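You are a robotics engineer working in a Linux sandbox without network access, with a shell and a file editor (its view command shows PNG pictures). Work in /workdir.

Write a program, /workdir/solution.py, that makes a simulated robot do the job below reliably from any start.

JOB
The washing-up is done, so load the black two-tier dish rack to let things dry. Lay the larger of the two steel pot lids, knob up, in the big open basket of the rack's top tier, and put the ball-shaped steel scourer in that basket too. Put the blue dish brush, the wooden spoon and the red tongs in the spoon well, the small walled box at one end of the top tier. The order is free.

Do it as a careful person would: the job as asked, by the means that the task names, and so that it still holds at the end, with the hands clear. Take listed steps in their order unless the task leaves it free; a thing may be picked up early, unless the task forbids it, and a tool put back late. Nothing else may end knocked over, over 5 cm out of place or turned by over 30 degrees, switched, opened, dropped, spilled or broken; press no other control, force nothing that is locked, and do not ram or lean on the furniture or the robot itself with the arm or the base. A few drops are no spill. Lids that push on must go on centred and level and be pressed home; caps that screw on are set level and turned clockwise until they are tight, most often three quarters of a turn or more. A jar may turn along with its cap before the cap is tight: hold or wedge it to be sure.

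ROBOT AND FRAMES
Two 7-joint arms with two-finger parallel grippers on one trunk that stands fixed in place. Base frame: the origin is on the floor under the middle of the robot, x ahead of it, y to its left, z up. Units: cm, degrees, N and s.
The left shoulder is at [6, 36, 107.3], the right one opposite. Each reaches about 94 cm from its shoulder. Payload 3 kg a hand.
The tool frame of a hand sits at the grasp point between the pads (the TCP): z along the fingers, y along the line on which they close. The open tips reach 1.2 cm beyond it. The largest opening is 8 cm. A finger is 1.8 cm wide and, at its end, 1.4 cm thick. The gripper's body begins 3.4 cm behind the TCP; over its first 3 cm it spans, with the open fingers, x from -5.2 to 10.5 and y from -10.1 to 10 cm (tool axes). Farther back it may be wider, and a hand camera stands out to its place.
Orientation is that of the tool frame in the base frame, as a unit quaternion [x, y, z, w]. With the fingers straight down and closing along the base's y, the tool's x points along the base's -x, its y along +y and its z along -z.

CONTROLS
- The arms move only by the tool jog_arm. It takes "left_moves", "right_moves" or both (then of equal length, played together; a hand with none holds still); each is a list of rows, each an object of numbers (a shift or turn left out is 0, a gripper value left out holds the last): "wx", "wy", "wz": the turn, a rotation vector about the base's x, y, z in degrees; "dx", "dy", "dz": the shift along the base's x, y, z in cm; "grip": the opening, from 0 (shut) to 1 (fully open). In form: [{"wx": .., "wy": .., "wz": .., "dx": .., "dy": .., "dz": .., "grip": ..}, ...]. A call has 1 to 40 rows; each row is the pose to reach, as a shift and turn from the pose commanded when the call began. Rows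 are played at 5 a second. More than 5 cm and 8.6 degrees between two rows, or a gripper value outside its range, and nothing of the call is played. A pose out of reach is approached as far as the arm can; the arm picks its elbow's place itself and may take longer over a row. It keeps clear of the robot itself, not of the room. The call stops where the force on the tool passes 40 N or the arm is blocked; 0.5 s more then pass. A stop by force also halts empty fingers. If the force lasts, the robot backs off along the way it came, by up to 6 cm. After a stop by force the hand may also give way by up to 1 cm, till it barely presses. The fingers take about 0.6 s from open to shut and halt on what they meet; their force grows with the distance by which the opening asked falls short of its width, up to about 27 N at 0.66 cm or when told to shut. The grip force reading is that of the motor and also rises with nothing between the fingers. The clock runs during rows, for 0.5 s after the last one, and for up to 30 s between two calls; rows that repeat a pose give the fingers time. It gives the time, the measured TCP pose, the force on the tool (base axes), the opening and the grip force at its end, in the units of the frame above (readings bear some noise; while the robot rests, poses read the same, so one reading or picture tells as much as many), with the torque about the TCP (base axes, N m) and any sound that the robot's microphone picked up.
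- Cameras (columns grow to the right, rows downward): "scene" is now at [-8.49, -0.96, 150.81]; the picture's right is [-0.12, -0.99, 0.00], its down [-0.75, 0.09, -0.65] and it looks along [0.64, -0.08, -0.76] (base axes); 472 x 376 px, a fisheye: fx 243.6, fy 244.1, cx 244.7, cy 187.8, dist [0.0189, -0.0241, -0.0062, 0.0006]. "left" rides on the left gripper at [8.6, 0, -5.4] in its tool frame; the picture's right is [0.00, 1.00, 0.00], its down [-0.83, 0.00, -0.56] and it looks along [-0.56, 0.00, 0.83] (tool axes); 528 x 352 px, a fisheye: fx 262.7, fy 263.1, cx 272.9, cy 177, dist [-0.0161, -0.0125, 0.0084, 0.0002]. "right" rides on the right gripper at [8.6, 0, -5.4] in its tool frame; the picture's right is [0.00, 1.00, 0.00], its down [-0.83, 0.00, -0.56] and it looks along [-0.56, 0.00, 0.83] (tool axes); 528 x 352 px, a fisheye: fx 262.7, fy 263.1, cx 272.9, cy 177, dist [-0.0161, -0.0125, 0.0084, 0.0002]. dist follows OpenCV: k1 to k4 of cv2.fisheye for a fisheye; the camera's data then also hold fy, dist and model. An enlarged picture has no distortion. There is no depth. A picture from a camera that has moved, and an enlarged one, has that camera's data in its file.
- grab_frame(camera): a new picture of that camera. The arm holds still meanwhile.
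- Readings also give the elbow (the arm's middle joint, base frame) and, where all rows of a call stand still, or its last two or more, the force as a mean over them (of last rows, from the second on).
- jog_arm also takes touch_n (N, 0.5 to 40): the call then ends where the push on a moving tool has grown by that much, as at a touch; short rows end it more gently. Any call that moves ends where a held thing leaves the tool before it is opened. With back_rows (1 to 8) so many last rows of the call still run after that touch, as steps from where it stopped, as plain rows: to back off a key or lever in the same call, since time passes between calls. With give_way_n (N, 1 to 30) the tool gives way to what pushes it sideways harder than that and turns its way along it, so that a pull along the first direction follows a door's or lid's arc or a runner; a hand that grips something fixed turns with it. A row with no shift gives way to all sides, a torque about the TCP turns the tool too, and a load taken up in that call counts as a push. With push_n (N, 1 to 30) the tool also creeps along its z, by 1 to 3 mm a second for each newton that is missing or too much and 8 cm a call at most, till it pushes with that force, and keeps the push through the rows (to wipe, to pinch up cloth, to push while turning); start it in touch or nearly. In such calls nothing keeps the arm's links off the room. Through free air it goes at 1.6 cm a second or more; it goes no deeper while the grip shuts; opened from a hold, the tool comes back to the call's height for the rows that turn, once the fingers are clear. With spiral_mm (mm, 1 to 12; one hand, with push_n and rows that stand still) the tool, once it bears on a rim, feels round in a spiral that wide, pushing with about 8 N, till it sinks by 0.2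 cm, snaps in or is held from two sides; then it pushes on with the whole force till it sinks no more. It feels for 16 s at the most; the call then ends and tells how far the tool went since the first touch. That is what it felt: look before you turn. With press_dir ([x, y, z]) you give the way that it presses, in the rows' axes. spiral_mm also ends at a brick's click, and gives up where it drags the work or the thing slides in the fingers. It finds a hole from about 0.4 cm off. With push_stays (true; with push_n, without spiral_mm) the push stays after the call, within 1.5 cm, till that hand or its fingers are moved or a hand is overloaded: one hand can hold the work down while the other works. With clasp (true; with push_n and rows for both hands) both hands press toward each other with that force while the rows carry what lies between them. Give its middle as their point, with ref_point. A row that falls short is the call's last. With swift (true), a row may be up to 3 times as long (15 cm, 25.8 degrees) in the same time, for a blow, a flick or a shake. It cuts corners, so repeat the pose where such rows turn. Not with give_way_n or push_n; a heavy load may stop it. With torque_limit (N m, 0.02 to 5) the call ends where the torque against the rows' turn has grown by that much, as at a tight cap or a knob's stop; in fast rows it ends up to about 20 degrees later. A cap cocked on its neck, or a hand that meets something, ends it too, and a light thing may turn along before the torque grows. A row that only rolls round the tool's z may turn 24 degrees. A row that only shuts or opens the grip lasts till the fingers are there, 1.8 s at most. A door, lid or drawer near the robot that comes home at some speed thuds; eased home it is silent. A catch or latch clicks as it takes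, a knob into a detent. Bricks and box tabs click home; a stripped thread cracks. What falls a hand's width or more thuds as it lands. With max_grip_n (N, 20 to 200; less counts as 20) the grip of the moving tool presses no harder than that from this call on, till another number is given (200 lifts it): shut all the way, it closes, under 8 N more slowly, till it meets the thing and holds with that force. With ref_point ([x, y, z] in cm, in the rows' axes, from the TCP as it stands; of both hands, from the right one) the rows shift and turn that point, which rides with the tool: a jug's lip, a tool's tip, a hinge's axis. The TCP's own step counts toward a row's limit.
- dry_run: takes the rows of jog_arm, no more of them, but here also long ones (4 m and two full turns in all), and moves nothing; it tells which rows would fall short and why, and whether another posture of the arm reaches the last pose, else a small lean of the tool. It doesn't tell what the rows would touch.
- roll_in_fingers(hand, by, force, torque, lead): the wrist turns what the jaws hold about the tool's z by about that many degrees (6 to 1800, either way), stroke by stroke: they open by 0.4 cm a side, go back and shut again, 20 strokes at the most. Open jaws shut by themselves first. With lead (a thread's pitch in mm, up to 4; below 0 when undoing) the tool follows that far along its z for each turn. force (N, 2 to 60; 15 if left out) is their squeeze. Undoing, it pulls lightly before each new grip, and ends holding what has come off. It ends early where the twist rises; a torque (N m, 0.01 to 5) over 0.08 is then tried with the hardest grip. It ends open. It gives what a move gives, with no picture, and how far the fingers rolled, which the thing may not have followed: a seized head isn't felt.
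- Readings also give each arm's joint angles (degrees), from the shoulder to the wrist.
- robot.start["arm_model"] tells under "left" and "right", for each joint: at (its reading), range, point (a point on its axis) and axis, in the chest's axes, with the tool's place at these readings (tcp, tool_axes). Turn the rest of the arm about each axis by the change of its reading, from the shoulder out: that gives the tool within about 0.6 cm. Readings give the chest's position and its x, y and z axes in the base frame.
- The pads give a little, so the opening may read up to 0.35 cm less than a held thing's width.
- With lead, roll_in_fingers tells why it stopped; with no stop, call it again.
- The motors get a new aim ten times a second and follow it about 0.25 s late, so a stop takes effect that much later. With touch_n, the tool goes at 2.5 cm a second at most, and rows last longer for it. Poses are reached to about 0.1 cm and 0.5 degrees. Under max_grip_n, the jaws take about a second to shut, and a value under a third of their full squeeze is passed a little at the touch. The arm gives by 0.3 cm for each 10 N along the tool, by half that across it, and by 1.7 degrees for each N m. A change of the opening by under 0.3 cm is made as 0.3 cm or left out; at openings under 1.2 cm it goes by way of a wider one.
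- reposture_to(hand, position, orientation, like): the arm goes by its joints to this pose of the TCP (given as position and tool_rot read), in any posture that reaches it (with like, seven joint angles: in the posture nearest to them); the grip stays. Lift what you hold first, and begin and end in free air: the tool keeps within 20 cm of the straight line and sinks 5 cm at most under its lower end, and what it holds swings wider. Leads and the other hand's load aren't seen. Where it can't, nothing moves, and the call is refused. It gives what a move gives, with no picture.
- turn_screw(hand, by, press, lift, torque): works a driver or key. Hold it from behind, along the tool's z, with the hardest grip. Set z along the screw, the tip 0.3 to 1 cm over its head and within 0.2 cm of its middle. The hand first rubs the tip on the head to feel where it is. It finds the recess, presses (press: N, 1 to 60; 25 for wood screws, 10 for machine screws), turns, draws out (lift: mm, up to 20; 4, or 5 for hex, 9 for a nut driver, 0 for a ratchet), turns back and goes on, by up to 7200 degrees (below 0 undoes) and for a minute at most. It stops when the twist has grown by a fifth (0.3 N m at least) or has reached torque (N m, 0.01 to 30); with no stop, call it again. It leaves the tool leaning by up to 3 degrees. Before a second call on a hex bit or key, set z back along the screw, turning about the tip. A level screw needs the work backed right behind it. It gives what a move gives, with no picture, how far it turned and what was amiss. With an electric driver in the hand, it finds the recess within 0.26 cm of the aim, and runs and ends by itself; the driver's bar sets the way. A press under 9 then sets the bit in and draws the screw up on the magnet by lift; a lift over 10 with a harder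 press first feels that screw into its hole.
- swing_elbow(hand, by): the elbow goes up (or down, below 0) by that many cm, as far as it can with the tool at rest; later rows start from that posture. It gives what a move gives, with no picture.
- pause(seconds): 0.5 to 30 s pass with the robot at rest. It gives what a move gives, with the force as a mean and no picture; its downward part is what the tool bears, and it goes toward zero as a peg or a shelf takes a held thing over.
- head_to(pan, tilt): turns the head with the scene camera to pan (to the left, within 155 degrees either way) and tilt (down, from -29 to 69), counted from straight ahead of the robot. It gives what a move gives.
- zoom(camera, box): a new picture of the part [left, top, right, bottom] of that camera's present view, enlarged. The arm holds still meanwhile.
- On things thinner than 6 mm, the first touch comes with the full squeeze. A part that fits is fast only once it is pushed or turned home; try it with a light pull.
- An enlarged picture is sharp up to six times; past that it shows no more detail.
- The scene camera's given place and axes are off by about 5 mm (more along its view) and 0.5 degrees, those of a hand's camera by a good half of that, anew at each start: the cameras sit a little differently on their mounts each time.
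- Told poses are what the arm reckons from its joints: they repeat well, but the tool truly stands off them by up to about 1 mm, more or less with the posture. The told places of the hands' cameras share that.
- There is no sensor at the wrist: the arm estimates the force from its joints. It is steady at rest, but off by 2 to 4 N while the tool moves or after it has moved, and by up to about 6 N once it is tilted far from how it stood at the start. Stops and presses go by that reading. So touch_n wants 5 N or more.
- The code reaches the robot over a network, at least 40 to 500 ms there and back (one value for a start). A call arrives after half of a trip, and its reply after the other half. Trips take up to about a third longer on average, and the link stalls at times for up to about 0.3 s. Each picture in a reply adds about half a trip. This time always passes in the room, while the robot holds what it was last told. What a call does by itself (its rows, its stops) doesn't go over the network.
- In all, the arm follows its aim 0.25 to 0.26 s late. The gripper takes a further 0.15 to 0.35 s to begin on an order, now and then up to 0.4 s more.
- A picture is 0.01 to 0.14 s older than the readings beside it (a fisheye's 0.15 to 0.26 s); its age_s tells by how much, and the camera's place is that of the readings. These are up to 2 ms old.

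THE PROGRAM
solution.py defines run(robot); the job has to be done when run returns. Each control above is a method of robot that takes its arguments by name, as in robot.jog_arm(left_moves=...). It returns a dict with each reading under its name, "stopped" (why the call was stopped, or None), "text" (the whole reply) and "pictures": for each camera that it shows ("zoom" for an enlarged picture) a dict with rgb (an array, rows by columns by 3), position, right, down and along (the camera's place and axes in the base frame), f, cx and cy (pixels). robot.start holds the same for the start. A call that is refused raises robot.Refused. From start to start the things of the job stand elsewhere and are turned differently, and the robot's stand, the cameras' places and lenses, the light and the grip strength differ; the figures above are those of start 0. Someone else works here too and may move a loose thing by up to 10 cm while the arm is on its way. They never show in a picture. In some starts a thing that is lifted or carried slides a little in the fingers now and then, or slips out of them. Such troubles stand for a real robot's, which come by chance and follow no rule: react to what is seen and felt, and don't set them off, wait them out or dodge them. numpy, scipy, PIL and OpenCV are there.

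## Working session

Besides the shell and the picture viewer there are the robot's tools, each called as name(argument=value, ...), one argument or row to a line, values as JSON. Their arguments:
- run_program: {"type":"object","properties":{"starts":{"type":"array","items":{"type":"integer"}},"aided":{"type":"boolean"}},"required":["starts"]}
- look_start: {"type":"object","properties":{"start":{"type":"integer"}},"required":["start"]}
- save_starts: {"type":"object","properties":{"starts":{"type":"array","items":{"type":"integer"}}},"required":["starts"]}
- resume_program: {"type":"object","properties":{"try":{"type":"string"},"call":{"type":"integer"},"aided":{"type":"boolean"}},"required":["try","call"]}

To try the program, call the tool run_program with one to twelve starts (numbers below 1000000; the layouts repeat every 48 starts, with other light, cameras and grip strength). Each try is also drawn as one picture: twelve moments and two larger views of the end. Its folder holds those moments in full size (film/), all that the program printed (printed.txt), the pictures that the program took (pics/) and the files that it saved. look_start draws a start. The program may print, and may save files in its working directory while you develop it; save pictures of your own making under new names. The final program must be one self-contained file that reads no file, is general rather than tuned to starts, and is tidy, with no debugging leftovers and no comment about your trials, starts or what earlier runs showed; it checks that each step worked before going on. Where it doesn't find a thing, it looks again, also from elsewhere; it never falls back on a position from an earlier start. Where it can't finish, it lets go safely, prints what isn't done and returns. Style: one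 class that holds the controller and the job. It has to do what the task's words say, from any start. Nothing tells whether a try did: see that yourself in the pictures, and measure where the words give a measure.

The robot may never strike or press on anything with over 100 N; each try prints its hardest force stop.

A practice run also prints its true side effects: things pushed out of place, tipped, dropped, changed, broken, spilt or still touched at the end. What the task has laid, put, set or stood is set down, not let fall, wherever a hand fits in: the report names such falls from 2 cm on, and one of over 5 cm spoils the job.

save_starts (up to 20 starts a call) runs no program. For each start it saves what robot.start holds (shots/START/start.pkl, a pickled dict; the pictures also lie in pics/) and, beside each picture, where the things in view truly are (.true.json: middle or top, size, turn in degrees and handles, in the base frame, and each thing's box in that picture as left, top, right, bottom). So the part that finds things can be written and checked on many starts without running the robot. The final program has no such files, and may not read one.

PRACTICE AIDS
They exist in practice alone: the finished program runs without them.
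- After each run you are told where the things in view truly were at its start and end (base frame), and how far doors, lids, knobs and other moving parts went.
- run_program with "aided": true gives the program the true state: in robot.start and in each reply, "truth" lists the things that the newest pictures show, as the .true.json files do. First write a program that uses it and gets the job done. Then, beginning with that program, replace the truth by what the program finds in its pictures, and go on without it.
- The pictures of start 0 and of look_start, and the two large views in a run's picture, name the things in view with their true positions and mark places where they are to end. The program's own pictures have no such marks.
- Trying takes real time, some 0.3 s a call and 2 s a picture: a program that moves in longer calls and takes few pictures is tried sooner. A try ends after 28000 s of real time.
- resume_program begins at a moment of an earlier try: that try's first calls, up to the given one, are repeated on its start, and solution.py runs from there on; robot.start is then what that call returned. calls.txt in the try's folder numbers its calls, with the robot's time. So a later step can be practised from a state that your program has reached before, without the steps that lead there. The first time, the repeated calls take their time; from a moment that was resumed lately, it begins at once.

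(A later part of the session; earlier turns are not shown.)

```bash
cd /workdir; cat p/1_head.py p/1b_vision.py
```

```text
"""Loads the dish rack: large lid and scourer into the basket; tongs, spoon and brush into the spoon well.

Lengths are in cm and angles in degrees. A pose is a 4 x 4 matrix in the base frame.
"""
from itertools import product

import cv2
import numpy as np
from scipy import ndimage
from scipy.spatial import cKDTree
from scipy.spatial.transform import Rotation

X, Y, UP = np.eye(3)
HANDS = ('right', 'left')


# Geometry

def unit(v):
    v = np.asarray(v, float)
    return v / np.maximum(np.linalg.norm(v, axis=-1, keepdims=True), 1e-9)


def turn(axis, degrees):
    return Rotation.from_rotvec(unit(axis) * degrees, degrees=True).as_matrix()


def pose(position, rotation=np.eye(3)):
    T = np.tile(np.eye(4), (*np.shape(position)[:-1], 1, 1))
    T[..., :3, :3], T[..., :3, 3] = rotation, position
    return T


def shifted(T, by):
    T = np.array(T)
    T[..., :3, 3] += by
    return T


def carried(T, points):
    """Points given in the frame T (or in a stack of frames), in the base frame."""
    points = np.asarray(points, float)[..., :3]
    if points.ndim == 1:
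        return T[..., :3, :3] @ points + T[..., :3, 3]
    return points @ np.swapaxes(T[..., :3, :3], -1, -2) + T[..., None, :3, 3]


def pointing(origin, direction):
    """The frame whose x runs along the direction and whose y is level."""
    x = unit(direction)
    y = unit(np.cross(UP, x))
    return pose(origin, np.stack([x, y, np.cross(x, y)], -1))


def rolled(degrees):
    return pose([0, 0, 0], turn(X, degrees))


def quarter_roll(T):
    """How far a frame is rolled about its x, to the nearest quarter turn."""
    return 90 * round(np.degrees(np.arctan2(T[2, 1], T[2, 2])) / 90)


def row(first, last, count):
    return np.linspace(first, last, count).tolist()


def ring(radius, count, *rest):
    return [[radius * np.cos(a), radius * np.sin(a), *rest] for a in np.arange(count) * 2 * np.pi / count]


# The arms. The tables describe the right one; the left one is its mirror image.

SHOULDER = {'right': np.array([6, -36, 107.3]), 'left': np.array([6, 36, 107.3])}
LINKS = [(0, 0, 0), (0, 0, -90), (0, 31.6, 90), (8.25, 0, 90), (-8.25, 38.4, -90), (0, 0, 90), (8.8, 0, 90)]
JOINT_SIGN = np.array([1, 1, 1, -1, 1, -1, 1.0])
JOINT_ZERO = np.array([0, 0, 0, 0, 0, 180, 0.0])
JOINT_LOW = np.array([-164, -99, -164, 6, -164, -33, -209.0])
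JOINT_HIGH = np.array([164, 99, 164, 174, 164, 179, 119.0])
HAND_LENGTH, WRIST_OFFSET, WRIST_REACH = 20.7, 8.8, 70.5
FINGERS_DOWN = np.diag([-1.0, 1.0, -1.0])
FULL_OPENING = 8.0

# Spheres (x, y, z, radius) that fill the forearm and wrist, by link, and the hand, in the tool frame.
ARM_SPHERES = {
    3: row([0, 0, -5, 6.3], [0, 0, 5, 6.3], 3),
    4: (row([0, 0, -32, 6], [0, 0, -21, 6], 3) + row([0, 4, -17, 5], [0, 8.8, -5, 4.4], 4)
        + row([0, 8.3, 0, 5.2], [0, -1, 0, 5.4], 3)),
    6: row([0, 0, -4, 4.9], [0, 0, 8, 4.7], 4) + [[4.6, 4.6, 8.3, 2.8]],
}
HAND_SPHERES = np.array(
    [s for z in (-5.7, -8, -10.5) for s in row([0, -8, z, 2.3], [0, 8, z, 2.3], 8)]
    + [[x, y, -4.2, 0.8] for x in (-1.3, 1.3) for y in (-9.4, -5, 5, 9.4)]
    + [[-4.3, 0, -5.1, 0.9], [-3.7, 0, -6.4, 2], [9.2, 0, -6.3, 2.1], [6, 0, -8, 1.2]])


def mirror(hand):
    return np.array([1, -1 if hand == 'left' else 1, 1, 1.0])


def link_frames(hand, joints):
    """The seven link frames and the tool frame for each row of joint angles."""
    angles = np.radians(np.atleast_2d(joints) * JOINT_SIGN + JOINT_ZERO)
    T = pose(SHOULDER['right'])
    frames = []
    for (a, d, twist), angle in zip(LINKS, angles.T):
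        ca, sa, c, s = np.cos(np.radians(twist)), np.sin(np.radians(twist)), np.cos(angle), np.sin(angle)
        step = np.tile([[0, 0, 0, a], [0, 0, -sa, -d * sa], [0, 0, ca, d * ca], [0, 0, 0, 1.0]], (len(angle), 1, 1))
        step[:, :3, 0] = np.column_stack([c, s * ca, s * sa])
        step[:, :3, 1] = np.column_stack([-s, c * ca, c * sa])
        T = T @ step
        frames.append(T)
    frames.append(T @ pose([0, 0, HAND_LENGTH], turn(UP, 180)))
    return np.stack(frames, 1) * np.outer(mirror(hand), mirror(hand))


def solve_joints(hand, goals, seeds, rounds):
    """Damped least squares from the seeds: joint angles for the tool poses, and which of them are reached."""
    joints = np.array(seeds, float)
    busy = np.arange(len(joints))
    for _ in range(rounds):
        frames = link_frames(hand, joints[busy])
        tool, goal = frames[:, 7], goals[busy]
        twist = Rotation.from_matrix(goal[:, :3, :3] @ tool[:, :3, :3].transpose(0, 2, 1)).as_rotvec()
        error = np.hstack([(goal[:, :3, 3] - tool[:, :3, 3]) / 30, twist])
        size = np.linalg.norm(error, axis=1)
        off = size > 2e-3
        busy, frames, error, size = busy[off], frames[off], error[off], size[off]
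        if not len(busy):
            break
        axes = frames[:, :7, :3, 2] * JOINT_SIGN[:, None] * mirror(hand)[1]
        J = np.concatenate([np.cross(axes, frames[:, 7:, :3, 3] - frames[:, :7, :3, 3]) / 30, axes], 2)
        error *= np.minimum(1, 0.5 / size)[:, None]
        step = J @ np.linalg.solve(J.transpose(0, 2, 1) @ J + 0.002 * np.eye(6), error[..., None])
        joints[busy] = np.clip(joints[busy] + np.degrees(step[..., 0]), JOINT_LOW + 4, JOINT_HIGH - 4)
    return joints, ~np.isin(np.arange(len(joints)), busy)


def seed_joints(hand, goals, swivels):
    """Rough postures for the tool poses, with the elbow swung aside by the given angles."""
    way = (goals[:, :3, 3] - SHOULDER[hand]) * mirror(hand)[:3]
    seeds = np.tile([0, 30, 0, 70, 0, 80, 0.0], (len(goals), 1))
    seeds[:, 0] = np.degrees(np.arctan2(way[:, 1], way[:, 0])) - 0.7 * swivels
    seeds[:, 2] = swivels
    left_over = link_frames(hand, seeds)[:, 7, :3, :3].transpose(0, 2, 1) @ goals[:, :3, :3]
    roll = np.arctan2(left_over[:, 1, 0] - left_over[:, 0, 1], left_over[:, 0, 0] + left_over[:, 1, 1])
    middle = (JOINT_LOW[6] + JOINT_HIGH[6]) / 2
    seeds[:, 6] = (np.degrees(roll) * mirror(hand)[1] - middle + 180) % 360 - 180 + middle
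    return seeds


def within_reach(hand, tools):
    """The tool poses, drawn level toward the shoulder where the arm would be too short."""
    for _ in range(3):
        along = tools[..., :3, 2]
        flange = tools[..., :3, 3] - HAND_LENGTH * along - SHOULDER[hand]
        wrist = flange - WRIST_OFFSET * unit(np.cross(along, np.cross(flange, along)))
        excess = np.maximum(np.linalg.norm(wrist, axis=-1, keepdims=True) - WRIST_REACH, 0)
        tools = shifted(tools, -excess * unit(wrist * [1, 1, 0]))
    return tools


def fingertips(opening):
    """The outer corners of the fingers' ends."""
    return [[x, y, 1.2] for x in (-0.9, 0.9) for y in (-opening / 2 - 1.4, opening / 2 + 1.4)]


def hand_spheres(opening):
    """The hand with its fingers; these may brush past things, so they count as thin."""
    fingers = [[0, side * (opening / 2 + out), z, radius]
               for side in (-1, 1) for out, z, radius in ((0.7, 0.3, -0.3), (1.3, -2.2, 0.6))]
    return np.vstack([HAND_SPHERES, fingers])


# The kitchen and the rack. The rack's frame stands on the counter under the middle of its top rim, with x
# toward its back and y toward the end that has the spoon well.

COUNTER = 86.0
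COUNTER_FRONT = -13.3
RIM_X, RIM_Y, RIM_TOP, RIM_TUBE = 13.75, 22.75, 27.4, 0.7
TIER_FLOOR, ARCH_TOP = 17.6, 22.2
DIVIDER_Y, WELL_BACK, WELL_FRONT = 7.95, 1.05, -10.65
RACK_BOXES = np.array([
    [[-15.7, -23.2, 0], [14, 23.2, 8]],
    [[-RIM_X, -RIM_Y, 0], [RIM_X, RIM_Y, TIER_FLOOR]],
    [[-RIM_X, -RIM_Y, 0], [-12.2, RIM_Y, RIM_TOP]],
    [[12.3, -RIM_Y, 0], [RIM_X, RIM_Y, RIM_TOP]],
    [[-RIM_X, -RIM_Y, 0], [RIM_X, -21.35, RIM_TOP]],
    [[-RIM_X, 21.35, 0], [RIM_X, RIM_Y, RIM_TOP]],
    [[-RIM_X, DIVIDER_Y - 0.2, 0], [RIM_X, DIVIDER_Y + 0.2, 25.8]],
    [[WELL_BACK - 0.2, DIVIDER_Y, 0], [WELL_BACK + 0.2, RIM_Y, 25.3]],
])
TRAVEL_HEIGHT = COUNTER + RIM_TOP + 9

# The things. A round thing's frame is at the middle of its underside. A utensil's frame is at its foot (bowl,
# head or hinge: the heavy end, which goes into the well), with x along it.

LID, SCOURER, SPOON, TONGS, BRUSH = THINGS = 'large lid', 'scourer', 'wooden spoon', 'tongs', 'dish brush'
RACK, WIRES = 'dish rack', 'scourer from close by'
ROUND = (LID, SCOURER)
LID_RADIUS, LEG_ANGLE = 10.7, 6.7
LENGTH = {TONGS: 28.0, BRUSH: 25.3, SPOON: 29.8}
BRUSH_SPINE = [[x, 0, np.interp(x, [4, 8, 11, 18], [0.3, 0.8, 0.7, 0])] for x in np.linspace(5, 24, 14)]


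def leg_frame(side):
    return pose([0, 0.25 * side, 0], turn(UP, side * LEG_ANGLE))


def on_legs(points):
    """Points given along one leg of the tongs, with y outward, on both legs."""
    return [point for side in (-1, 1) for point in carried(leg_frame(side), np.multiply(points, [1, side, 1])).tolist()]


def mirrored(points):
    return [[x, side * y, z] for x, y, z in points for side in (-1, 1)]


def balls(centres, radius):
    return [[*centre, radius] for centre in centres]


def rim_outline(outward):
    corner = np.array([RIM_X, RIM_Y]) + outward
    sides = row([-corner[0], -20], [-corner[0], 20], 20) + row([-11, -corner[1]], [11, -corner[1]], 16)
    return [[side * x, side * y, RIM_TOP - RIM_TUBE] for x, y in sides for side in (-1, 1)]


def well_outline(outward):
    return (row([-10, DIVIDER_Y - outward, 25.8], [10, DIVIDER_Y - outward, 25.8], 10)
            + row([WELL_BACK + outward, 10, 25.3], [WELL_BACK + outward, 19, 25.3], 5))


# Spheres (x, y, z, radius) that fill each thing.
SHAPES = {name: np.array(spheres) for name, spheres in {
    LID: ring(LID_RADIUS - 0.8, 28, 0.8, 0.8) + ring(6, 14, 1.5, 1.5) + [[0, 0, 3.6, 2.2]],
    SCOURER: ring(1.4, 8, 1.75, 1.75),
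    TONGS: balls(on_legs(row([3, 0, 0], [27, 0, 0], 14) + row([25.5, 0, -0.7], [25.5, 0, 0.7], 2)), 0.8)
    + row([1.2, 0, -0.4, 1.1], [1.2, 0, 0.4, 1.1], 2),
    BRUSH: balls(ring(1.1, 6, -1.1) + np.array([2.6, 0, 0]), 1.7) + balls(BRUSH_SPINE, 0.8),
    SPOON: balls(mirrored([[3, 1.5, 0.2], [5.5, 1.5, 0.2], [0.9, 0.4, 0.2]]), 0.8)
    + balls(row([8, 0, 0], [29.2, 0, 0], 14), 0.55),
}.items()}

# What each thing looks like: points that show its colour, and points beside them that do not.
OUTLINES = {
    RACK: (rim_outline(-1.9) + well_outline(-0.7) + well_outline(0.7),
           rim_outline(-0.8) + well_outline(0) * 2 + rim_outline(0.8)[::3]),
    LID: (ring(10.2, 36, 0.8) + ring(3.6, 8, 3.5), ring(11.2, 36, 0.8) + ring(1.5, 16, 5.6)),
    SCOURER: (ring(2, 12, 2.2) + ring(0.9, 4, 3), ring(4.4, 16, 1.6)),
    WIRES: (ring(1.7, 12, 3.3) + ring(3.1, 20, 2.2), ring(4.3, 20, 1.7) + ring(0.3, 8, 3.2)),
    TONGS: (on_legs(row([4, 0, -0.5], [17.3, 0, -0.5], 7) + row([4, 0, 0.5], [17.3, 0, 0.5], 7)
                    + row([23.2, 0, 0], [27.5, 0, 0], 4) + [[25.5, 0, -1], [25.5, 0, 1]]) + [[1, 0, 1.4], [1, 0, -1.4]],
            on_legs(row([18.8, 0, 0], [21.6, 0, 0], 3) + [[29, 0, 0], [30, 0, 0]])),
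    BRUSH: (BRUSH_SPINE + mirrored(row([12, 0.6, 0.6], [23.5, 0.7, 0], 5)) + list(ring(1.5, 8, 0.2) + 2.7 * X),
            mirrored(row([8, 1.9, 0.7], [24, 2, 0], 5) + [[26, 0.3, 0], [27, 0.3, 0], [-0.4, 0.3, 0.2], [2.7, 3, 0.2]])),
    SPOON: (row([1, 0, 0.2], [29.2, 0, 0], 20) + mirrored([[2, 1.3, 0.6], [4.2, 1.8, 0.6], [6.4, 1.3, 0.6]]),
            mirrored(row([10, 1.5, 0], [28, 1.5, 0], 6) + [[30.5, 0.2, 0], [31.5, 0.2, 0], [-0.7, 0.3, 0.6], [4.2, 3.2, 0.6]])),
}

HELD_WIDTH = {LID: (3.3, 4.8), SCOURER: (2.0, 7.0), TONGS: (0.15, 3.3), BRUSH: (0.7, 3.2), SPOON: (0.6, 1.6)}
PICK_OPENING = {LID: 8, SCOURER: 8, TONGS: 4.4, BRUSH: 5, SPOON: 4}
LEG_OPENING, LEGS_PART = 2.6, 11
RELEASE_SLACK = {LID: 2.8, SCOURER: 6, TONGS: 1.5, BRUSH: 1.4, SPOON: 1.3}

# For each utensil: how far from its foot it may be held (best first), and its lane in the well, as the rack's
# x at the foot and at the rim that it leans on.
HOLDS = {TONGS: (18.4, 22.4, 16.6), BRUSH: (19, 17.5, 20.5), SPOON: (21, 19, 23)}
OTHER_HOLDS = {TONGS: (14, 12, 6), BRUSH: (15, 12, 8), SPOON: (13, 16)}
LANES = {SPOON: (-8.5, -8.4), TONGS: (-0.9, -1.9), BRUSH: (-4.3, -5.8)}


def middle(name):
    return LENGTH[name] / 2 * X if name in LENGTH else np.zeros(3)


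def undersides(name, poses):
    """The height of the lowest point of each sphere of the thing."""
    return carried(poses, SHAPES[name])[..., 2] - SHAPES[name][:, 3]


def laid_flat(name, place):
    """The thing at rest on the counter, with its middle, heading and upper side as they are at this place."""
    if name in ROUND:
        return pose([*place[:2, 3], COUNTER])
    heading = unit(place[:3, 0] * [1, 1, 0]) + np.outer(np.linspace(-0.2, 0.2, 41), UP)
    poses = pointing(np.zeros_like(heading), heading) @ rolled(quarter_roll(place)) @ pose(-middle(name))
    lowest = undersides(name, poses).min(1)
    return shifted(poses[lowest.argmax()], [*carried(place, middle(name))[:2], COUNTER - lowest.max()])


def leaning_in_well(name, roll, above_rim):
    """The utensil in the rack's frame, with its foot by the divider and its shaft that far above the rim."""
    foot_x, rim_x = LANES[name]
    radii = SHAPES[name][:, 3]
    for slope in np.radians(np.arange(30, 65)):
        goal = pointing([foot_x, 0, 0], [rim_x - foot_x, 13, 13 * np.tan(slope)]) @ rolled(roll)
        _, left, low = (carried(goal, SHAPES[name]) - radii[:, None]).min(0)
        goal = shifted(goal, [0, DIVIDER_Y + 1.1 - left, TIER_FLOOR - low])
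        _, y, z = (carried(goal, SHAPES[name]) - [0, RIM_Y - RIM_TUBE, RIM_TOP - RIM_TUBE]).T
        along, above = y * np.cos(slope) + z * np.sin(slope), z * np.cos(slope) - y * np.sin(slope)
        if (above - radii)[np.abs(along) < 1.5].min() > RIM_TUBE + above_rim:
            break
    return goal



# How each zone is looked at, in the rack's frame: by which hand, from which spots (x, y, z and the hand's lean
# toward the robot), the corners of the zone, and the heights at which things are sought there.
CAMERA_PLACE = np.array([8.6, 0, -5.4])
ZONES = {
    'left': ('left', [(-10, 44, 45, 10), (0, 46, 43, 10), (0, 68, 42, 10), (-10, 66, 44, 10)],
             [(-18, 21), (36, 95)], (0, 2, 4, 7, 10)),
    'right': ('right', [(-10, -47, 43, 10), (1, -48, 42, 10), (1, -35, 43, 10), (-10, -34, 44, 10)],
              [(-20, -68), (34, -21)], (0, 2, 4, 7, 10)),
    'rack': ('right', [(-10, -14, 58, 10), (-5, 2, 57, 10), (-28, 16, 56, -5), (-5, 16, 56, 10)],
             [(-20, -30), (22, 40)], (18, 20, 22, 24, 26, 28, 30, 32)),
}
OTHER_SPOTS = np.array([-6, 5, 4, -8])
SURE = {LID: 0.45, SCOURER: 0.6, SPOON: 0.48, TONGS: 0.45, BRUSH: 0.55}
MOST_STEPS = 12


# Pictures

def make_view(shot):
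    rotation = np.array([shot['right'], shot['down'], shot['along']], float)
    lens = np.array([[shot['f'], 0, shot['cx']], [0, shot['f'], shot['cy']], [0, 0, 1]])
    rgb = np.asarray(shot['rgb'], np.float32)
    return dict(rgb=rgb, tone=np.log(blur(rgb, 0.8) + 6), clear=np.ones(rgb.shape[:2], np.float32),
                position=np.array(shot['position'], float), matrix=lens @ rotation)


def hide_fingers(view, tool, opening):
    """Marks the part of a hand camera's view that its own fingers may cover."""
    rows, columns = np.indices(view['clear'].shape)
    rays = np.dstack([columns, rows, np.ones_like(rows)]) @ np.linalg.inv(view['matrix']).T @ tool[:3, :3]
    origin = carried(np.linalg.inv(tool), view['position'])
    _, aside, ahead = np.moveaxis(origin + rays * (origin[0] / np.maximum(-rays[..., :1], 1e-3)), 2, 0)
    view['clear'][(ahead < -2.6) | ((ahead < 2.4) & (np.abs(aside) > opening / 2 - 0.7))] = 0


def project(view, points):
    pixels = (np.asarray(points, float) - view['position']) @ view['matrix'].T
    return pixels[..., :2] / np.maximum(pixels[..., 2:], 1e-3)


def from_above(view, image, area, height, scale):
    """An image of the view as a map of the level plane at this height; rows run along x and columns along y."""
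    plane = np.column_stack([Y / scale, X / scale, np.append(area[0], height) - view['position']])
    size = ((area[1] - area[0]) * scale).astype(int)[::-1].tolist()
    return cv2.warpPerspective(image, view['matrix'] @ plane, size, flags=cv2.INTER_LINEAR | cv2.WARP_INVERSE_MAP)


def blur(image, sigma):
    return cv2.GaussianBlur(image, (0, 0), sigma)


def agreement(views, area, heights, scale):
    """For each height, a map of how well the patterns in the views agree when laid on that plane."""
    patterns = [np.log(view['rgb'].mean(2) + 10) for view in views]
    maps = []
    for height in heights:
        flat = [from_above(view, pattern, area, height, scale) for view, pattern in zip(views, patterns)]
        seen = [cv2.erode(from_above(view, view['clear'], area, height, scale), np.ones((9, 9))) > 0.99 for view in views]
        flat = [image - blur(image, 0.8 * scale) for image in flat]
        power = [blur(image ** 2, 0.6 * scale) + 1e-3 for image in flat]
        total, pairs = 0, 0
        for i in range(len(views)):
            for k in range(i):
                both = seen[i] & seen[k]
                total = total + both * blur(flat[i] * flat[k], 0.6 * scale) / np.sqrt(power[i] * power[k])
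                pairs = pairs + both
        maps.append(total / np.maximum(pairs, 3))
    return np.array(maps)


def measure_relief(views, area, heights, scale=4):
    """Points on the surfaces that stand above the lowest of the heights."""
    match = agreement(views, area, heights, scale)
    best = ndimage.maximum_filter1d(match, 9, axis=0)
    sharp = match - ndimage.minimum_filter1d(match, 13, axis=0) > 0.3
    surface = (match == best) & (match > 0.62) & sharp
    surface[:2] = surface[-1] = False
    labels, count = ndimage.label(surface, np.ones((3, 3, 3)))
    surface &= (np.bincount(labels.ravel()) > 1.5 * scale ** 2)[labels]
    level, i, k = np.nonzero(surface[:, ::2, ::2])
    return np.column_stack([area[0][0] + 2 * i / scale, area[0][1] + 2 * k / scale, heights[level]])


def sample(view, image, points):
    """The image's values at these points in space; zero outside of it."""
    pixels = project(view, points).astype(np.float32)
    return cv2.remap(image, pixels.reshape(-1, *pixels.shape[-2:]), None, cv2.INTER_LINEAR)


def ramp(values, none, full):
    return np.clip((values - none) / (full - none), 0, 1)


def tangle(light):
    """How far the fine pattern round each pixel runs in all directions alike, unlike an edge."""
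    down, across = np.gradient(light - blur(light, 2.5))
    a, b, c = blur(down ** 2, 4), blur(down * across, 4), blur(across ** 2, 4)
    return ramp(np.hypot(a - c, 2 * b) / (a + c + 1e-4), 0.7, 0.4) * ramp(np.sqrt(a + c), 0.015, 0.03)


def likeness(view, name):
    """How much each pixel has the thing's colour, judged against the counter's, and whether it can be seen."""
    red, green, blue = np.moveaxis(view['tone'], 2, 0)
    light = view['tone'].mean(2)
    if name == RACK:
        like = ramp(light, -0.2, -1.5)
    elif name == TONGS:
        like = ramp(red - green, 0.15, 0.55) * ramp(green - blue, 0.3, 0.1)
    elif name == BRUSH:
        like = ramp(blue - red, 0.35, 0.6)
    elif name == SPOON:
        like = ramp(red - green, 0.08, 0.2) * ramp(red - green, 0.6, 0.45) * ramp(green - blue, 0.05, 0.18)
    elif name == WIRES:
        sharp = np.log(view['rgb'].mean(2) + 6)
        grain = blur(np.abs(sharp - blur(sharp, 1.2)), 3)
        like = ramp(grain / np.percentile(grain, 98), 0.35, 0.8)
    else:
        like = ramp(blue - red, -0.02, 0.2) * ramp(blue - red, 0.6, 0.45)
        if name == LID:
            like *= ramp(light, -0.3, 0.1)
        else:
            like *= ramp(blur(light, 3), -1.1, -0.8) * ramp(blur(light, 3), 0.8, 0.5) * tangle(light)
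    like = 0.7 * blur(like, 1.2) + 0.3 * blur(like, 4)
    return np.dstack([like * view['clear'], view['clear']])


def support(views, maps, points):
    """The mean likeness of each point over the views that see it, and how many do."""
    total = sum(sample(view, like, points) for view, like in zip(views, maps))
    lacking = np.maximum(min(len(views), 2) - total[..., 1], 0)
    return (total[..., 0] + 0.3 * lacking) / (total[..., 1] + lacking), total[..., 1]


def outline(name):
    """The points of a thing's outline, with a weight that is negative for those beside it."""
    on, beside = OUTLINES[name]
    return np.array(balls(on, 1 / len(on)) + balls(beside, -1 / len(beside)))


def nudged(T, steps, pivot):
    """The pose after each small step: a shift and a turn about the pivot, in its own frame."""
    rotations = Rotation.from_rotvec(steps[:, 3:], degrees=True).as_matrix()
    return T @ pose(steps[:, :3] + pivot - rotations @ pivot, rotations)


def refine(rate, T, spread, pivot=np.zeros(3)):
    """Climbs to the best-rated pose near this one, by random steps that begin with the given spread."""
    chance = np.random.default_rng(0)
    for size in 0.8 ** np.arange(14):
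        steps = chance.normal(size=(160, 6)) * spread * size
        best = steps[np.argsort(-rate(nudged(T, steps, pivot)))[:10]]
        T = nudged(T, best.mean(0, keepdims=True), pivot)[0]
    return T


def guesses(name, spots, support_there):
    """Poses of a utensil along lines through two spots of its colour."""
    chance = np.random.default_rng(0)
    seeds = spots[support_there >= 0.55 * support_there.max()]
    first, second = seeds[chance.integers(len(seeds), size=(2, 40000))]
    apart = np.flatnonzero(np.abs(np.linalg.norm(second - first, axis=1) - 16) < 10)[:12000]
    lines = pointing(first[apart], (second - first)[apart])
    steps = np.zeros((len(lines), 6))
    steps[:, 0] = chance.uniform(-0.7 * LENGTH[name], 0, len(lines))
    steps[:, 3] = 45 * chance.integers(8, size=len(lines))
    return nudged(lines, steps, np.zeros(3)) @ np.linalg.inv(leg_frame(name == TONGS))


def rater(name, views, model):
    """A function that rates poses of the thing, from 0 to 1, by the views and by how it would rest there."""
    maps = [likeness(view, name) for view in views]

    def rate(poses):
        rating = support(views, maps, carried(poses, model))[0] @ model[:, 3]
        if name in SHAPES:
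            heights = undersides(name, poses) - COUNTER
            at_foot = heights[:, SHAPES[name][:, 0] < 11].min(1)
            rating -= 0.1 * np.maximum(-heights.min(1) - 0.3, 0) + 0.03 * np.clip(at_foot, 0, 2) * (at_foot < 14)
            rating -= np.maximum(np.abs(poses[:, 2, 0]) - 0.8, 0)
        return rating
    return rate


def best_fit(rate, poses, spread, pivot=np.zeros(3)):
    """Refines the most promising of the poses and returns the best one with its rating."""
    ratings = np.concatenate([rate(part) for part in np.array_split(poses, len(poses) // 4000 + 1)])
    fits = np.array([refine(rate, T, spread, pivot) for T in poses[np.argsort(-ratings)[:8]]])
    return fits[rate(fits).argmax()], rate(fits).max()


def locate(name, views, spots):
    """The pose of the thing that fits the views best, and its rating."""
    rate = rater(name, views, outline(name))
    if name in ROUND:
        return best_fit(rate, pose(spots.reshape(-1, 3)), [1, 1, 1, 4, 4, 0] if name == LID else [1, 1, 1, 0, 0, 0])
    poses = guesses(name, spots.reshape(-1, 3), support(views, [likeness(v, name) for v in views], spots)[0].ravel())
    if not len(poses):
        return None, 0
    found, _ = best_fit(rate, poses, [1.5, 0.6, 0.6, 25, 4, 4], middle(name))
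    sides = [pointing(found[:3, 3], found[:3, 0]) @ rolled(roll) for roll in (0, 90, 180, 270)]
    return best_fit(rate, np.array([found, *sides]), [0.6, 0.5, 0.5, 6, 3, 3], middle(name))


def grid(*axes):
    return np.stack(np.meshgrid(*axes, indexing='ij'), -1).astype(float)
```

```bash
cd /workdir; cat p/2_control.py
```

```text
class DishRackJob:
    """The controller and the job. A step that did not work raises RuntimeError."""

    def __init__(self, robot):
        self.robot = robot
        self.state = robot.start
        self.rack = None
        self.granite = {}
        self.surveys = {}
        self.relief = {}
        self.likely_zone = {name: 'right' if name == TONGS else 'left' for name in THINGS}
        self.stowed = {}
        self.clutter = None
        self.margin = 1.0
        self.steps = dict.fromkeys(THINGS, 0)
        self.setbacks = dict.fromkeys(THINGS, 0)
        self.chance = np.random.default_rng(0)

    # Controller

    def command(self, control, **arguments):
        try:
            self.state = getattr(self.robot, control)(**arguments)
        except self.robot.Refused as refusal:
            raise RuntimeError(f'{control} was refused: {refusal}') from refusal

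    def tool(self, hand):
        return pose(self.state[f'{hand}_position'], Rotation.from_quat(self.state[f'{hand}_tool_rot']).as_matrix())

    def joints(self, hand):
        return np.array(self.state[f'{hand}_joint angles'])

    def width(self, hand):
        return self.state[f'{hand}_gripper_width']

    def jog(self, hand, goal, speed=12, **options):
        """Moves the tool in a straight line and returns how far it ended from the goal."""
        start = self.tool(hand)
        shift = goal[:3, 3] - start[:3, 3]
        twist = Rotation.from_matrix(goal[:3, :3] @ start[:3, :3].T).as_rotvec(degrees=True)
        count = min(40, int(max(5 * np.linalg.norm(shift) / speed, np.linalg.norm(twist) / 6)) + 1)
        rows = [dict(zip(('dx', 'dy', 'dz', 'wx', 'wy', 'wz'), (np.r_[shift, twist] * k / count).tolist()))
                for k in range(1, count + 1)]
        self.command('jog_arm', **{f'{hand}_moves': rows}, **options)
        return np.linalg.norm(goal[:3, 3] - self.tool(hand)[:3, 3])

    def grip(self, hand, opening):
        self.command('jog_arm', **{f'{hand}_moves': [{'grip': min(opening / FULL_OPENING, 1)}] * 2})

    def reposture(self, hand, joints):
        """Goes to the joint angles along a straight line in joint space."""
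        start = self.joints(hand)
        count = int(np.abs(joints - start).max() / 75) + 1
        for stage in np.linspace(start, joints, count + 1)[1:]:
            goal = link_frames(hand, stage)[0, 7]
            self.command('reposture_to', hand=hand, position=goal[:3, 3].tolist(), like=stage.tolist(),
                         orientation=Rotation.from_matrix(goal[:3, :3]).as_quat().tolist())
            if np.linalg.norm(goal[:3, 3] - self.tool(hand)[:3, 3]) > 2:
                raise RuntimeError(f'the {hand} arm was stopped on its way: {self.state["stopped"]}')

    def travel(self, hand, joints):
        """Takes the empty hand to the joint angles, by way of a raised posture if something is in the way."""
        start = self.joints(hand)
        if np.abs(joints - start).max() < 1:
            return
        raised = (start + joints) / 2
        raised[[1, 3, 5]] = -10, 85, 105
        for stages in ([start, joints], [start, raised, joints]):
            way = np.vstack([np.linspace(a, b, 16)[1:] for a, b in zip(stages, stages[1:])])
            room = self.arm_room(hand, way, hand_spheres(FULL_OPENING))
            if room.min() > min(3, room[0] - 0.5, room[-1] - 0.5):
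                for stage in stages[1:]:
                    self.reposture(hand, stage)
                return
        raise RuntimeError(f'the {hand} arm has no free way')

    def go_to(self, hand, goal):
        goal = within_reach(hand, goal)
        joints, cost = self.postures(hand, goal[None, None], hand_spheres(FULL_OPENING), 2)
        cost = cost[0] + 0.01 * np.abs(joints[0, :, 0] - self.joints(hand)).sum(1)
        if not np.isfinite(cost.min()):
            raise RuntimeError(f'the {hand} arm cannot get to {goal[:3, 3].round()}')
        self.travel(hand, joints[0, cost.argmin(), 0])

    def park(self, hand):
        self.go_to(hand, pose(np.array([40, -48, TRAVEL_HEIGHT + 8]) * mirror(hand)[:3], FINGERS_DOWN))

    def make_way_for(self, hand):
        self.park('left' if hand == 'right' else 'right')

    # Planning

    def in_rack_frame(self, name, place):
        return carried(np.linalg.inv(self.rack) @ place, middle(name))

    def rack_gap(self, points):
        local = (points - self.rack[:3, 3]) @ self.rack[:3, :3]
        return np.min([np.linalg.norm(local - np.clip(local, *box), axis=-1) for box in RACK_BOXES], axis=0)

    def room(self, centres, radii):
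        """The least clearance of each set of spheres from the counter, the rack and the clutter."""
        gap = np.minimum(centres[..., 2] - COUNTER + 3, 12)
        if self.rack is not None:
            gap = np.minimum(gap, self.rack_gap(centres))
        if self.clutter is not None:
            gap = np.minimum(gap, self.clutter.query(centres, distance_upper_bound=10)[0])
        return (gap - radii).min(-1)

    def arm_room(self, hand, joints, on_tool):
        """The clearance of the arm and of the spheres that ride on its tool, for each row of joint angles."""
        frames = link_frames(hand, joints)
        room = self.room(carried(frames[:, 7], on_tool), on_tool[:, 3])
        for link, spheres in ARM_SPHERES.items():
            spheres = np.array(spheres) * mirror(hand)
            room = np.minimum(room, self.room(carried(frames[:, link], spheres), spheres[:, 3] + 0.7))
        return room

    def postures(self, hand, paths, on_tool, margin, swivels=(-50, -25, 0, 25, 50)):
        """Follows each path of tool poses with several elbow postures.

        Returns the joint angles [path, posture, pose] and the cost [path, posture], which is infinite where the
        arm cannot follow or would touch something.
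        """
        shape = len(paths), len(swivels)
        paths = np.repeat(paths, len(swivels), axis=0)
        joints = np.zeros((*paths.shape[:2], 7))
        cost = np.full(len(paths), np.inf)
        live = np.arange(len(paths))
        now = seed_joints(hand, paths[:, 0], np.tile(swivels, shape[0]))
        worst = np.zeros(len(paths))
        for step in np.arange(0, paths.shape[1] - 0.9, 0.5):
            goals = paths[live, int(step)]
            goals = shifted(goals, (paths[live, int(step + 0.5), :3, 3] - goals[:, :3, 3]) / 2)
            now, reached = solve_joints(hand, goals, now, 12 if step else 30)
            room = self.arm_room(hand, now, on_tool)
            play = np.minimum(now - JOINT_LOW, JOINT_HIGH - now)
            strain = (np.maximum(3.5 - room, 0) ** 2 + (np.maximum(20 - play, 0) ** 2).sum(1) / 60
                      + (now[:, 4] / 70) ** 2 + (now[:, 2] / 90) ** 2)
            worst[live] = np.maximum(worst[live], strain)
            joints[live, int(step + 0.5)] = now
            good = reached & (room > margin)
            live, now = live[good], now[good]
            if not len(live):
                break
        cost[live] = worst[live]
        return joints.reshape(*shape, -1, 7), cost.reshape(shape)

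    def avoid_all_but(self, name=None, place=None):
        """Takes what stands on the counter and lies in the rack as clutter, except for the thing at this place.

        Tall things are seen only in part, so they are padded.
        """
        points = np.vstack([np.empty((0, 3)), *self.relief.values()])
        if name:
            distance = np.linalg.norm(points[:, None, :2] - carried(place, SHAPES[name])[:, :2], axis=2)
            points = points[(distance - SHAPES[name][:, 3]).min(1) > 2.2]
        tall = points[points[:, 2] > COUNTER + 6.5]
        points = np.vstack([points, tall + [-1, -3, 1.5], tall + [-1, 3, 1.5]])
        for other, at in self.stowed.items():
            points = np.vstack([points, carried(at, SHAPES[other]) + (SHAPES[other][:, 3:] - 0.5) * UP])
        self.clutter = cKDTree(points)

    @staticmethod
    def bars(name, place, spot):
        """Where the fingers can close on a utensil at this distance from its foot: level frames along the parts,
        each with the rolls of the hand that suit it.

        The tongs are taken by one leg where a finger fits between the two. The pads turn them square to
        themselves, which has to lift the other leg.
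        """
        if name != TONGS or spot < LEGS_PART:
            height = np.interp(spot, *np.array(BRUSH_SPINE)[:, [0, 2]].T) if name == BRUSH else 0
            return [(pointing(carried(place, [spot, 0, height]), place[:3, 0]), (-10, 0, 10))]
        legs = [place @ leg_frame(side) @ pose([spot, 0, 0]) for side in (-1, 1)]
        legs = [pointing(leg[:3, 3], leg[:3, 0]) for leg in legs]
        if quarter_roll(place) % 180:
            return [(max(legs, key=lambda leg: leg[2, 3]), range(-30, 31, 10))]
        return [(leg, np.sign((other - leg)[:3, 3] @ leg[:3, 1]) * np.array([0, 10, 20, 30]))
                for leg, other in zip(legs, legs[::-1])]

    @staticmethod
    def pick_opening(name, place, spot):
        between_legs = name == TONGS and spot > LEGS_PART and not quarter_roll(place) % 180
        return LEG_OPENING if between_legs else PICK_OPENING[name]

    def grasps(self, name, place, anywhere):
        """The ways to take a thing: the tool pose on coming down, that in the thing's frame once held, and a cost.

        A utensil that goes into the well must be held far from its foot; else it may be held anywhere.
        """
        options = []
        if name in ROUND:
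            for yaw, lean in product(range(0, 360, 15), (0, -18, 18)):
                hold = pose([0, 0, 5 if name == LID else 2.1], turn(UP, yaw) @ turn(Y, lean) @ FINGERS_DOWN)
                options.append((place @ hold, hold, abs(lean) / 9))
            return options
        ground = max(COUNTER, undersides(name, place).min() - 0.3)
        body, radii = carried(place, SHAPES[name]), SHAPES[name][:, 3]
        spots = OTHER_HOLDS[name] + HOLDS[name] if anywhere else HOLDS[name]
        pitches = (-16, 0, 16) if anywhere else (-10, 0, 8, 16, 24)
        for (rank, spot), yaw, pitch in product(enumerate(spots), (0, 180), pitches):
            stance = pose([0, 0, 0], turn(Y, pitch) @ turn(UP, yaw) @ FINGERS_DOWN)
            tips = fingertips(self.pick_opening(name, place, spot))
            for bar, rolls in self.bars(name, place, spot):
                for roll in rolls:
                    grasp = bar @ rolled(roll) @ stance
                    short = max((carried(grasp, tips)[:, 2].min() - ground - 0.13) / grasp[2, 2], -0.2)
                    grasp = grasp @ pose([0, 0, -short])
                    held = bar @ stance @ pose([0, 0, -short]) if name == TONGS else grasp
                    centres = carried(grasp, HAND_SPHERES)
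                    gaps = np.minimum((np.linalg.norm(centres[:, None] - body, axis=2) - radii).min(1),
                                      centres[:, 2] - ground - 0.6)
                    if short < (1.3 if name == TONGS else 1.1) and grasp[2, 2] < -0.6 and (gaps - HAND_SPHERES[:, 3]).min() > 0.3:
                        cost = 0.7 * rank + (roll / 12) ** 2 + (max(short, 0) / 0.7) ** 2
                        options.append((grasp, np.linalg.inv(place) @ held, cost))
        return options

    def rack_goals(self, name, place):
        """Poses of a thing in the rack, their costs, and the shifts that lead out from there."""
        if name in ROUND:
            spots = [[1.0, -3.6, ARCH_TOP - 0.6]] if name == LID else [[0.8, -17.4, z] for z in (19.5, 20.3)]
            goals = [pose(spot, turn(UP, yaw)) for spot in spots for yaw in range(0, 360, 15)]
            costs = [8 * (goal[2, 3] - spots[0][2]) for goal in goals]
            way_out = [[0, 0, 3], [0, 0, RIM_TOP + 4 - spots[0][2]]]
        else:
            # The fingers must stay clear of the handles that are already there.
            beside = self.stowed.keys() - {*ROUND}
            above_rim = 2.8 if BRUSH in beside or name == BRUSH and beside else 0.8 if beside else 0.5
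            rolls = np.arange(-30, 31, 10)
            goals = [leaning_in_well(name, quarter_roll(place) + roll, above_rim) for roll in rolls]
            costs = (rolls / 12) ** 2
            inward = (WELL_FRONT + WELL_BACK) / 2 - LANES[name][0]
            way_out = [[0.2 * inward, 1, 4.5], [0.3 * inward, 8, 16]]
        return self.rack @ np.array(goals), costs, np.array(way_out) @ self.rack[:3, :3].T

    def plan_pick(self, hand, name, place, anywhere=False):
        """The ways in which the hand can take the thing, best first, as (cost, hold, tool poses, joint angles)."""
        options = self.grasps(name, place, anywhere)
        if not options:
            return []
        low, holds, costs = map(np.array, zip(*options))
        costs = costs + self.chance.uniform(0, 2, len(costs)) * min(self.setbacks[name], 3)
        rise = max(TRAVEL_HEIGHT - low[0, 2, 3], 12)
        paths = np.stack([low] + [within_reach(hand, shifted(low, up * UP)) for up in (7, rise)], 1)
        joints, cost = self.postures(hand, paths, hand_spheres(PICK_OPENING[name]), self.margin)
        ways = [(cost[i].min() + costs[i], holds[i], paths[i], joints[i, cost[i].argmin()]) for i in range(len(paths))]
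        return sorted((way for way in ways if np.isfinite(way[0])), key=lambda way: way[0])

    def plan_move(self, hand, name, picks, goals, goal_costs, way_out, stage=2):
        """The best way to go on from one of the picks to one of the goals, or None.

        Both paths run from the thing outward; the arm crosses over between their poses of the given stage.
        """
        best = None
        for first in range(0, len(picks), 8):
            batch = picks[first:first + 8]
            if best and best['cost'] < batch[0][0] + 3:
                break
            low = np.array([goal @ hold for _, hold, _, _ in batch for goal in goals])
            paths = np.stack([low, shifted(low, way_out[0]), within_reach(hand, shifted(low, way_out[1]))], 1)
            joints, costs = self.postures(hand, paths, hand_spheres(min(PICK_OPENING[name] - 1.4, 2.6) if name in LENGTH else 6.6), 0.3, (-30, 0, 30))
            options = []
            for i, posture in zip(*np.nonzero(np.isfinite(costs))):
                pick = batch[i // len(goals)]
                swing = np.abs(joints[i, posture, stage] - pick[3][stage]).sum()
                cost = pick[0] + costs[i, posture] + goal_costs[i % len(goals)] + swing / 100
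                options.append((cost, pick, paths[i], joints[i, posture]))
            options.sort(key=lambda option: option[0])
            for cost, (_, hold, pick_path, pick_joints), put_path, put_joints in options[:12]:
                load = np.column_stack([carried(np.linalg.inv(hold), SHAPES[name]), SHAPES[name][:, 3]])
                way = np.vstack([np.linspace(pick_joints[1], pick_joints[stage], 8),
                                 np.linspace(pick_joints[stage], put_joints[stage], 16)])
                room = self.arm_room(hand, way, np.vstack([HAND_SPHERES, load]))
                if room.min() > min(1, room[0] - 0.3) and (not best or cost < best['cost']):
                    best = dict(cost=cost, hand=hand, hold=hold, stage=stage, pick=pick_path, pick_joints=pick_joints,
                                put=put_path, put_joints=put_joints)
        return best

    @staticmethod
    def hands_for(place):
        return sorted(HANDS, key=lambda hand: np.linalg.norm(SHOULDER[hand] - place[:3, 3]))

    def plan_stowing(self, name, place):
        """A move from the place straight into the rack, or None. Only the right arm reaches the basket."""
        for hand in ['right'] if name in ROUND else self.hands_for(place):
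            plan = self.plan_move(hand, name, self.plan_pick(hand, name, place), *self.rack_goals(name, place))
            if plan:
                return plan
        return None

    def is_free_spot(self, name, place):
        """Whether the thing could lie there on the counter."""
        centres = carried(place, SHAPES[name])
        depth = carried(np.linalg.inv(self.rack), centres)[:, 0] - COUNTER_FRONT
        return depth.mean() > 5.5 and depth.min() > -4 and self.room(centres, SHAPES[name][:, 3]) > 0.8

    def plan_relay(self, name, place):
        """A move to a spot on the counter from where the thing can be stowed, or None."""
        picks = {hand: self.plan_pick(hand, name, place, anywhere=True) for hand in self.hands_for(place)}
        if not any(picks.values()):
            return None
        if name in ROUND:
            spots = [self.rack @ pose([x, y, 0]) for x, y in product((-1, -4, -7), (36, 39, 43))]
        else:
            side = np.sign(self.in_rack_frame(name, place)[1])
            lying = rolled(quarter_roll(place)) @ pose(-middle(name))
            spots = [laid_flat(name, self.rack @ pose([x, side * y, 0], turn(UP, yaw)) @ lying)
                     for x, y, yaw in product((-2, 4), (41, 47, 56), range(0, 360, 45))]
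            spots.sort(key=lambda spot: np.linalg.norm(carried(spot - place, SHAPES[name]), axis=1).mean())
        ranked = []
        for index, spot in enumerate([spot for spot in spots if self.is_free_spot(name, spot)][:10]):
            onward = self.plan_stowing(name, spot)
            if onward:
                ranked.append((onward['cost'] + 0.4 * index, spot))
        ranked.sort(key=lambda option: option[0])
        way_out = np.outer([7, TRAVEL_HEIGHT - COUNTER], UP)
        for stage, (_, spot), hand in product((1, 2), ranked[:4], picks):
            yaws = range(-180, 180, 30) if name in ROUND else [0]
            goals = np.array([spot @ pose([0, 0, 0], turn(UP, yaw)) for yaw in yaws])
            plan = self.plan_move(hand, name, picks[hand], goals, np.zeros(len(goals)), way_out, stage)
            if plan:
                return plan
        return None

    def plan_push(self, name, place):
        """A push with shut fingers that swings a utensil round its foot to where it can be taken, or None."""
        if name in ROUND or undersides(name, place).min() > COUNTER + 1:
            return None
        hand = self.hands_for(place)[0]
        level = pointing([*place[:2, 3], COUNTER], place[:3, 0] * [1, 1, 0])
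        ways = []
        for angle in (10, -10, 16, -16, 24, -24, 32, -32):
            swung = level @ pose([0, 0, 0], turn(UP, angle))
            after = swung @ np.linalg.inv(level) @ place
            picks = self.plan_pick(hand, name, after, anywhere=True)
            spheres = SHAPES[name][SHAPES[name][:, 0] > 14]
            if not picks or self.room(carried(after, spheres), spheres[:, 3]) < 0.5:
                continue
            # The fingers go between the legs of tongs that stand on edge, and behind anything else.
            side = np.sign(angle)
            between = name == TONGS and not quarter_roll(place) % 180
            paths, costs = [], []
            for spot, yaw, lean, pitch in product((21, 24), (90, -90), (0, 14, 28, 42), (-10, 0, 10)):
                stance = level[:3, :3] @ turn(X, -side * lean) @ turn(Y, pitch) @ turn(UP, yaw) @ FINGERS_DOWN
                contact = (0.118 * spot + 0.2 if between else -1.2) - 1.1 - lean / 50
                height = COUNTER + 0.3 - (fingertips(0) @ stance.T)[:, 2].min()
                begin, end = (pose([*carried(at, [spot, side * y, 0])[:2], height], stance)
                              for at, y in ((level, contact - 0.7), (swung, contact)))
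                if (carried(begin, HAND_SPHERES)[:, 2] - HAND_SPHERES[:, 3]).min() > COUNTER + 0.8:
                    outward = 0.3 * np.sin(np.radians(lean)) * side * level[:3, 1]
                    above = [within_reach(hand, shifted(at, up * UP + 7 * outward))
                             for at, up in product((begin, end), (7, 35))]
                    paths.append([above[1], above[0], begin, end, above[2], above[3]])
                    costs.append([lean / 8])
            joints, cost = self.postures(hand, np.array(paths), hand_spheres(0), self.margin)
            cost += costs
            i, posture = np.unravel_index(cost.argmin(), cost.shape)
            ways.append(dict(cost=picks[0][0] + cost[i, posture] + abs(angle) / 4, hand=hand, push=paths[i],
                             joints=joints[i, posture]))
        return min((way for way in ways if np.isfinite(way['cost'])), key=lambda way: way['cost'], default=None)

    def plan_step(self, name, place):
        """The next step that brings the thing nearer to the rack, with ample clearance if that can be had."""
        self.avoid_all_but(name, place)
        for self.margin, planner in product((1.0, 0.2), (self.plan_stowing, self.plan_relay, self.plan_push)):
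            plan = planner(name, place)
            if plan:
                return dict(plan, into_rack=planner == self.plan_stowing)
        raise RuntimeError('the hands cannot get at it')
```

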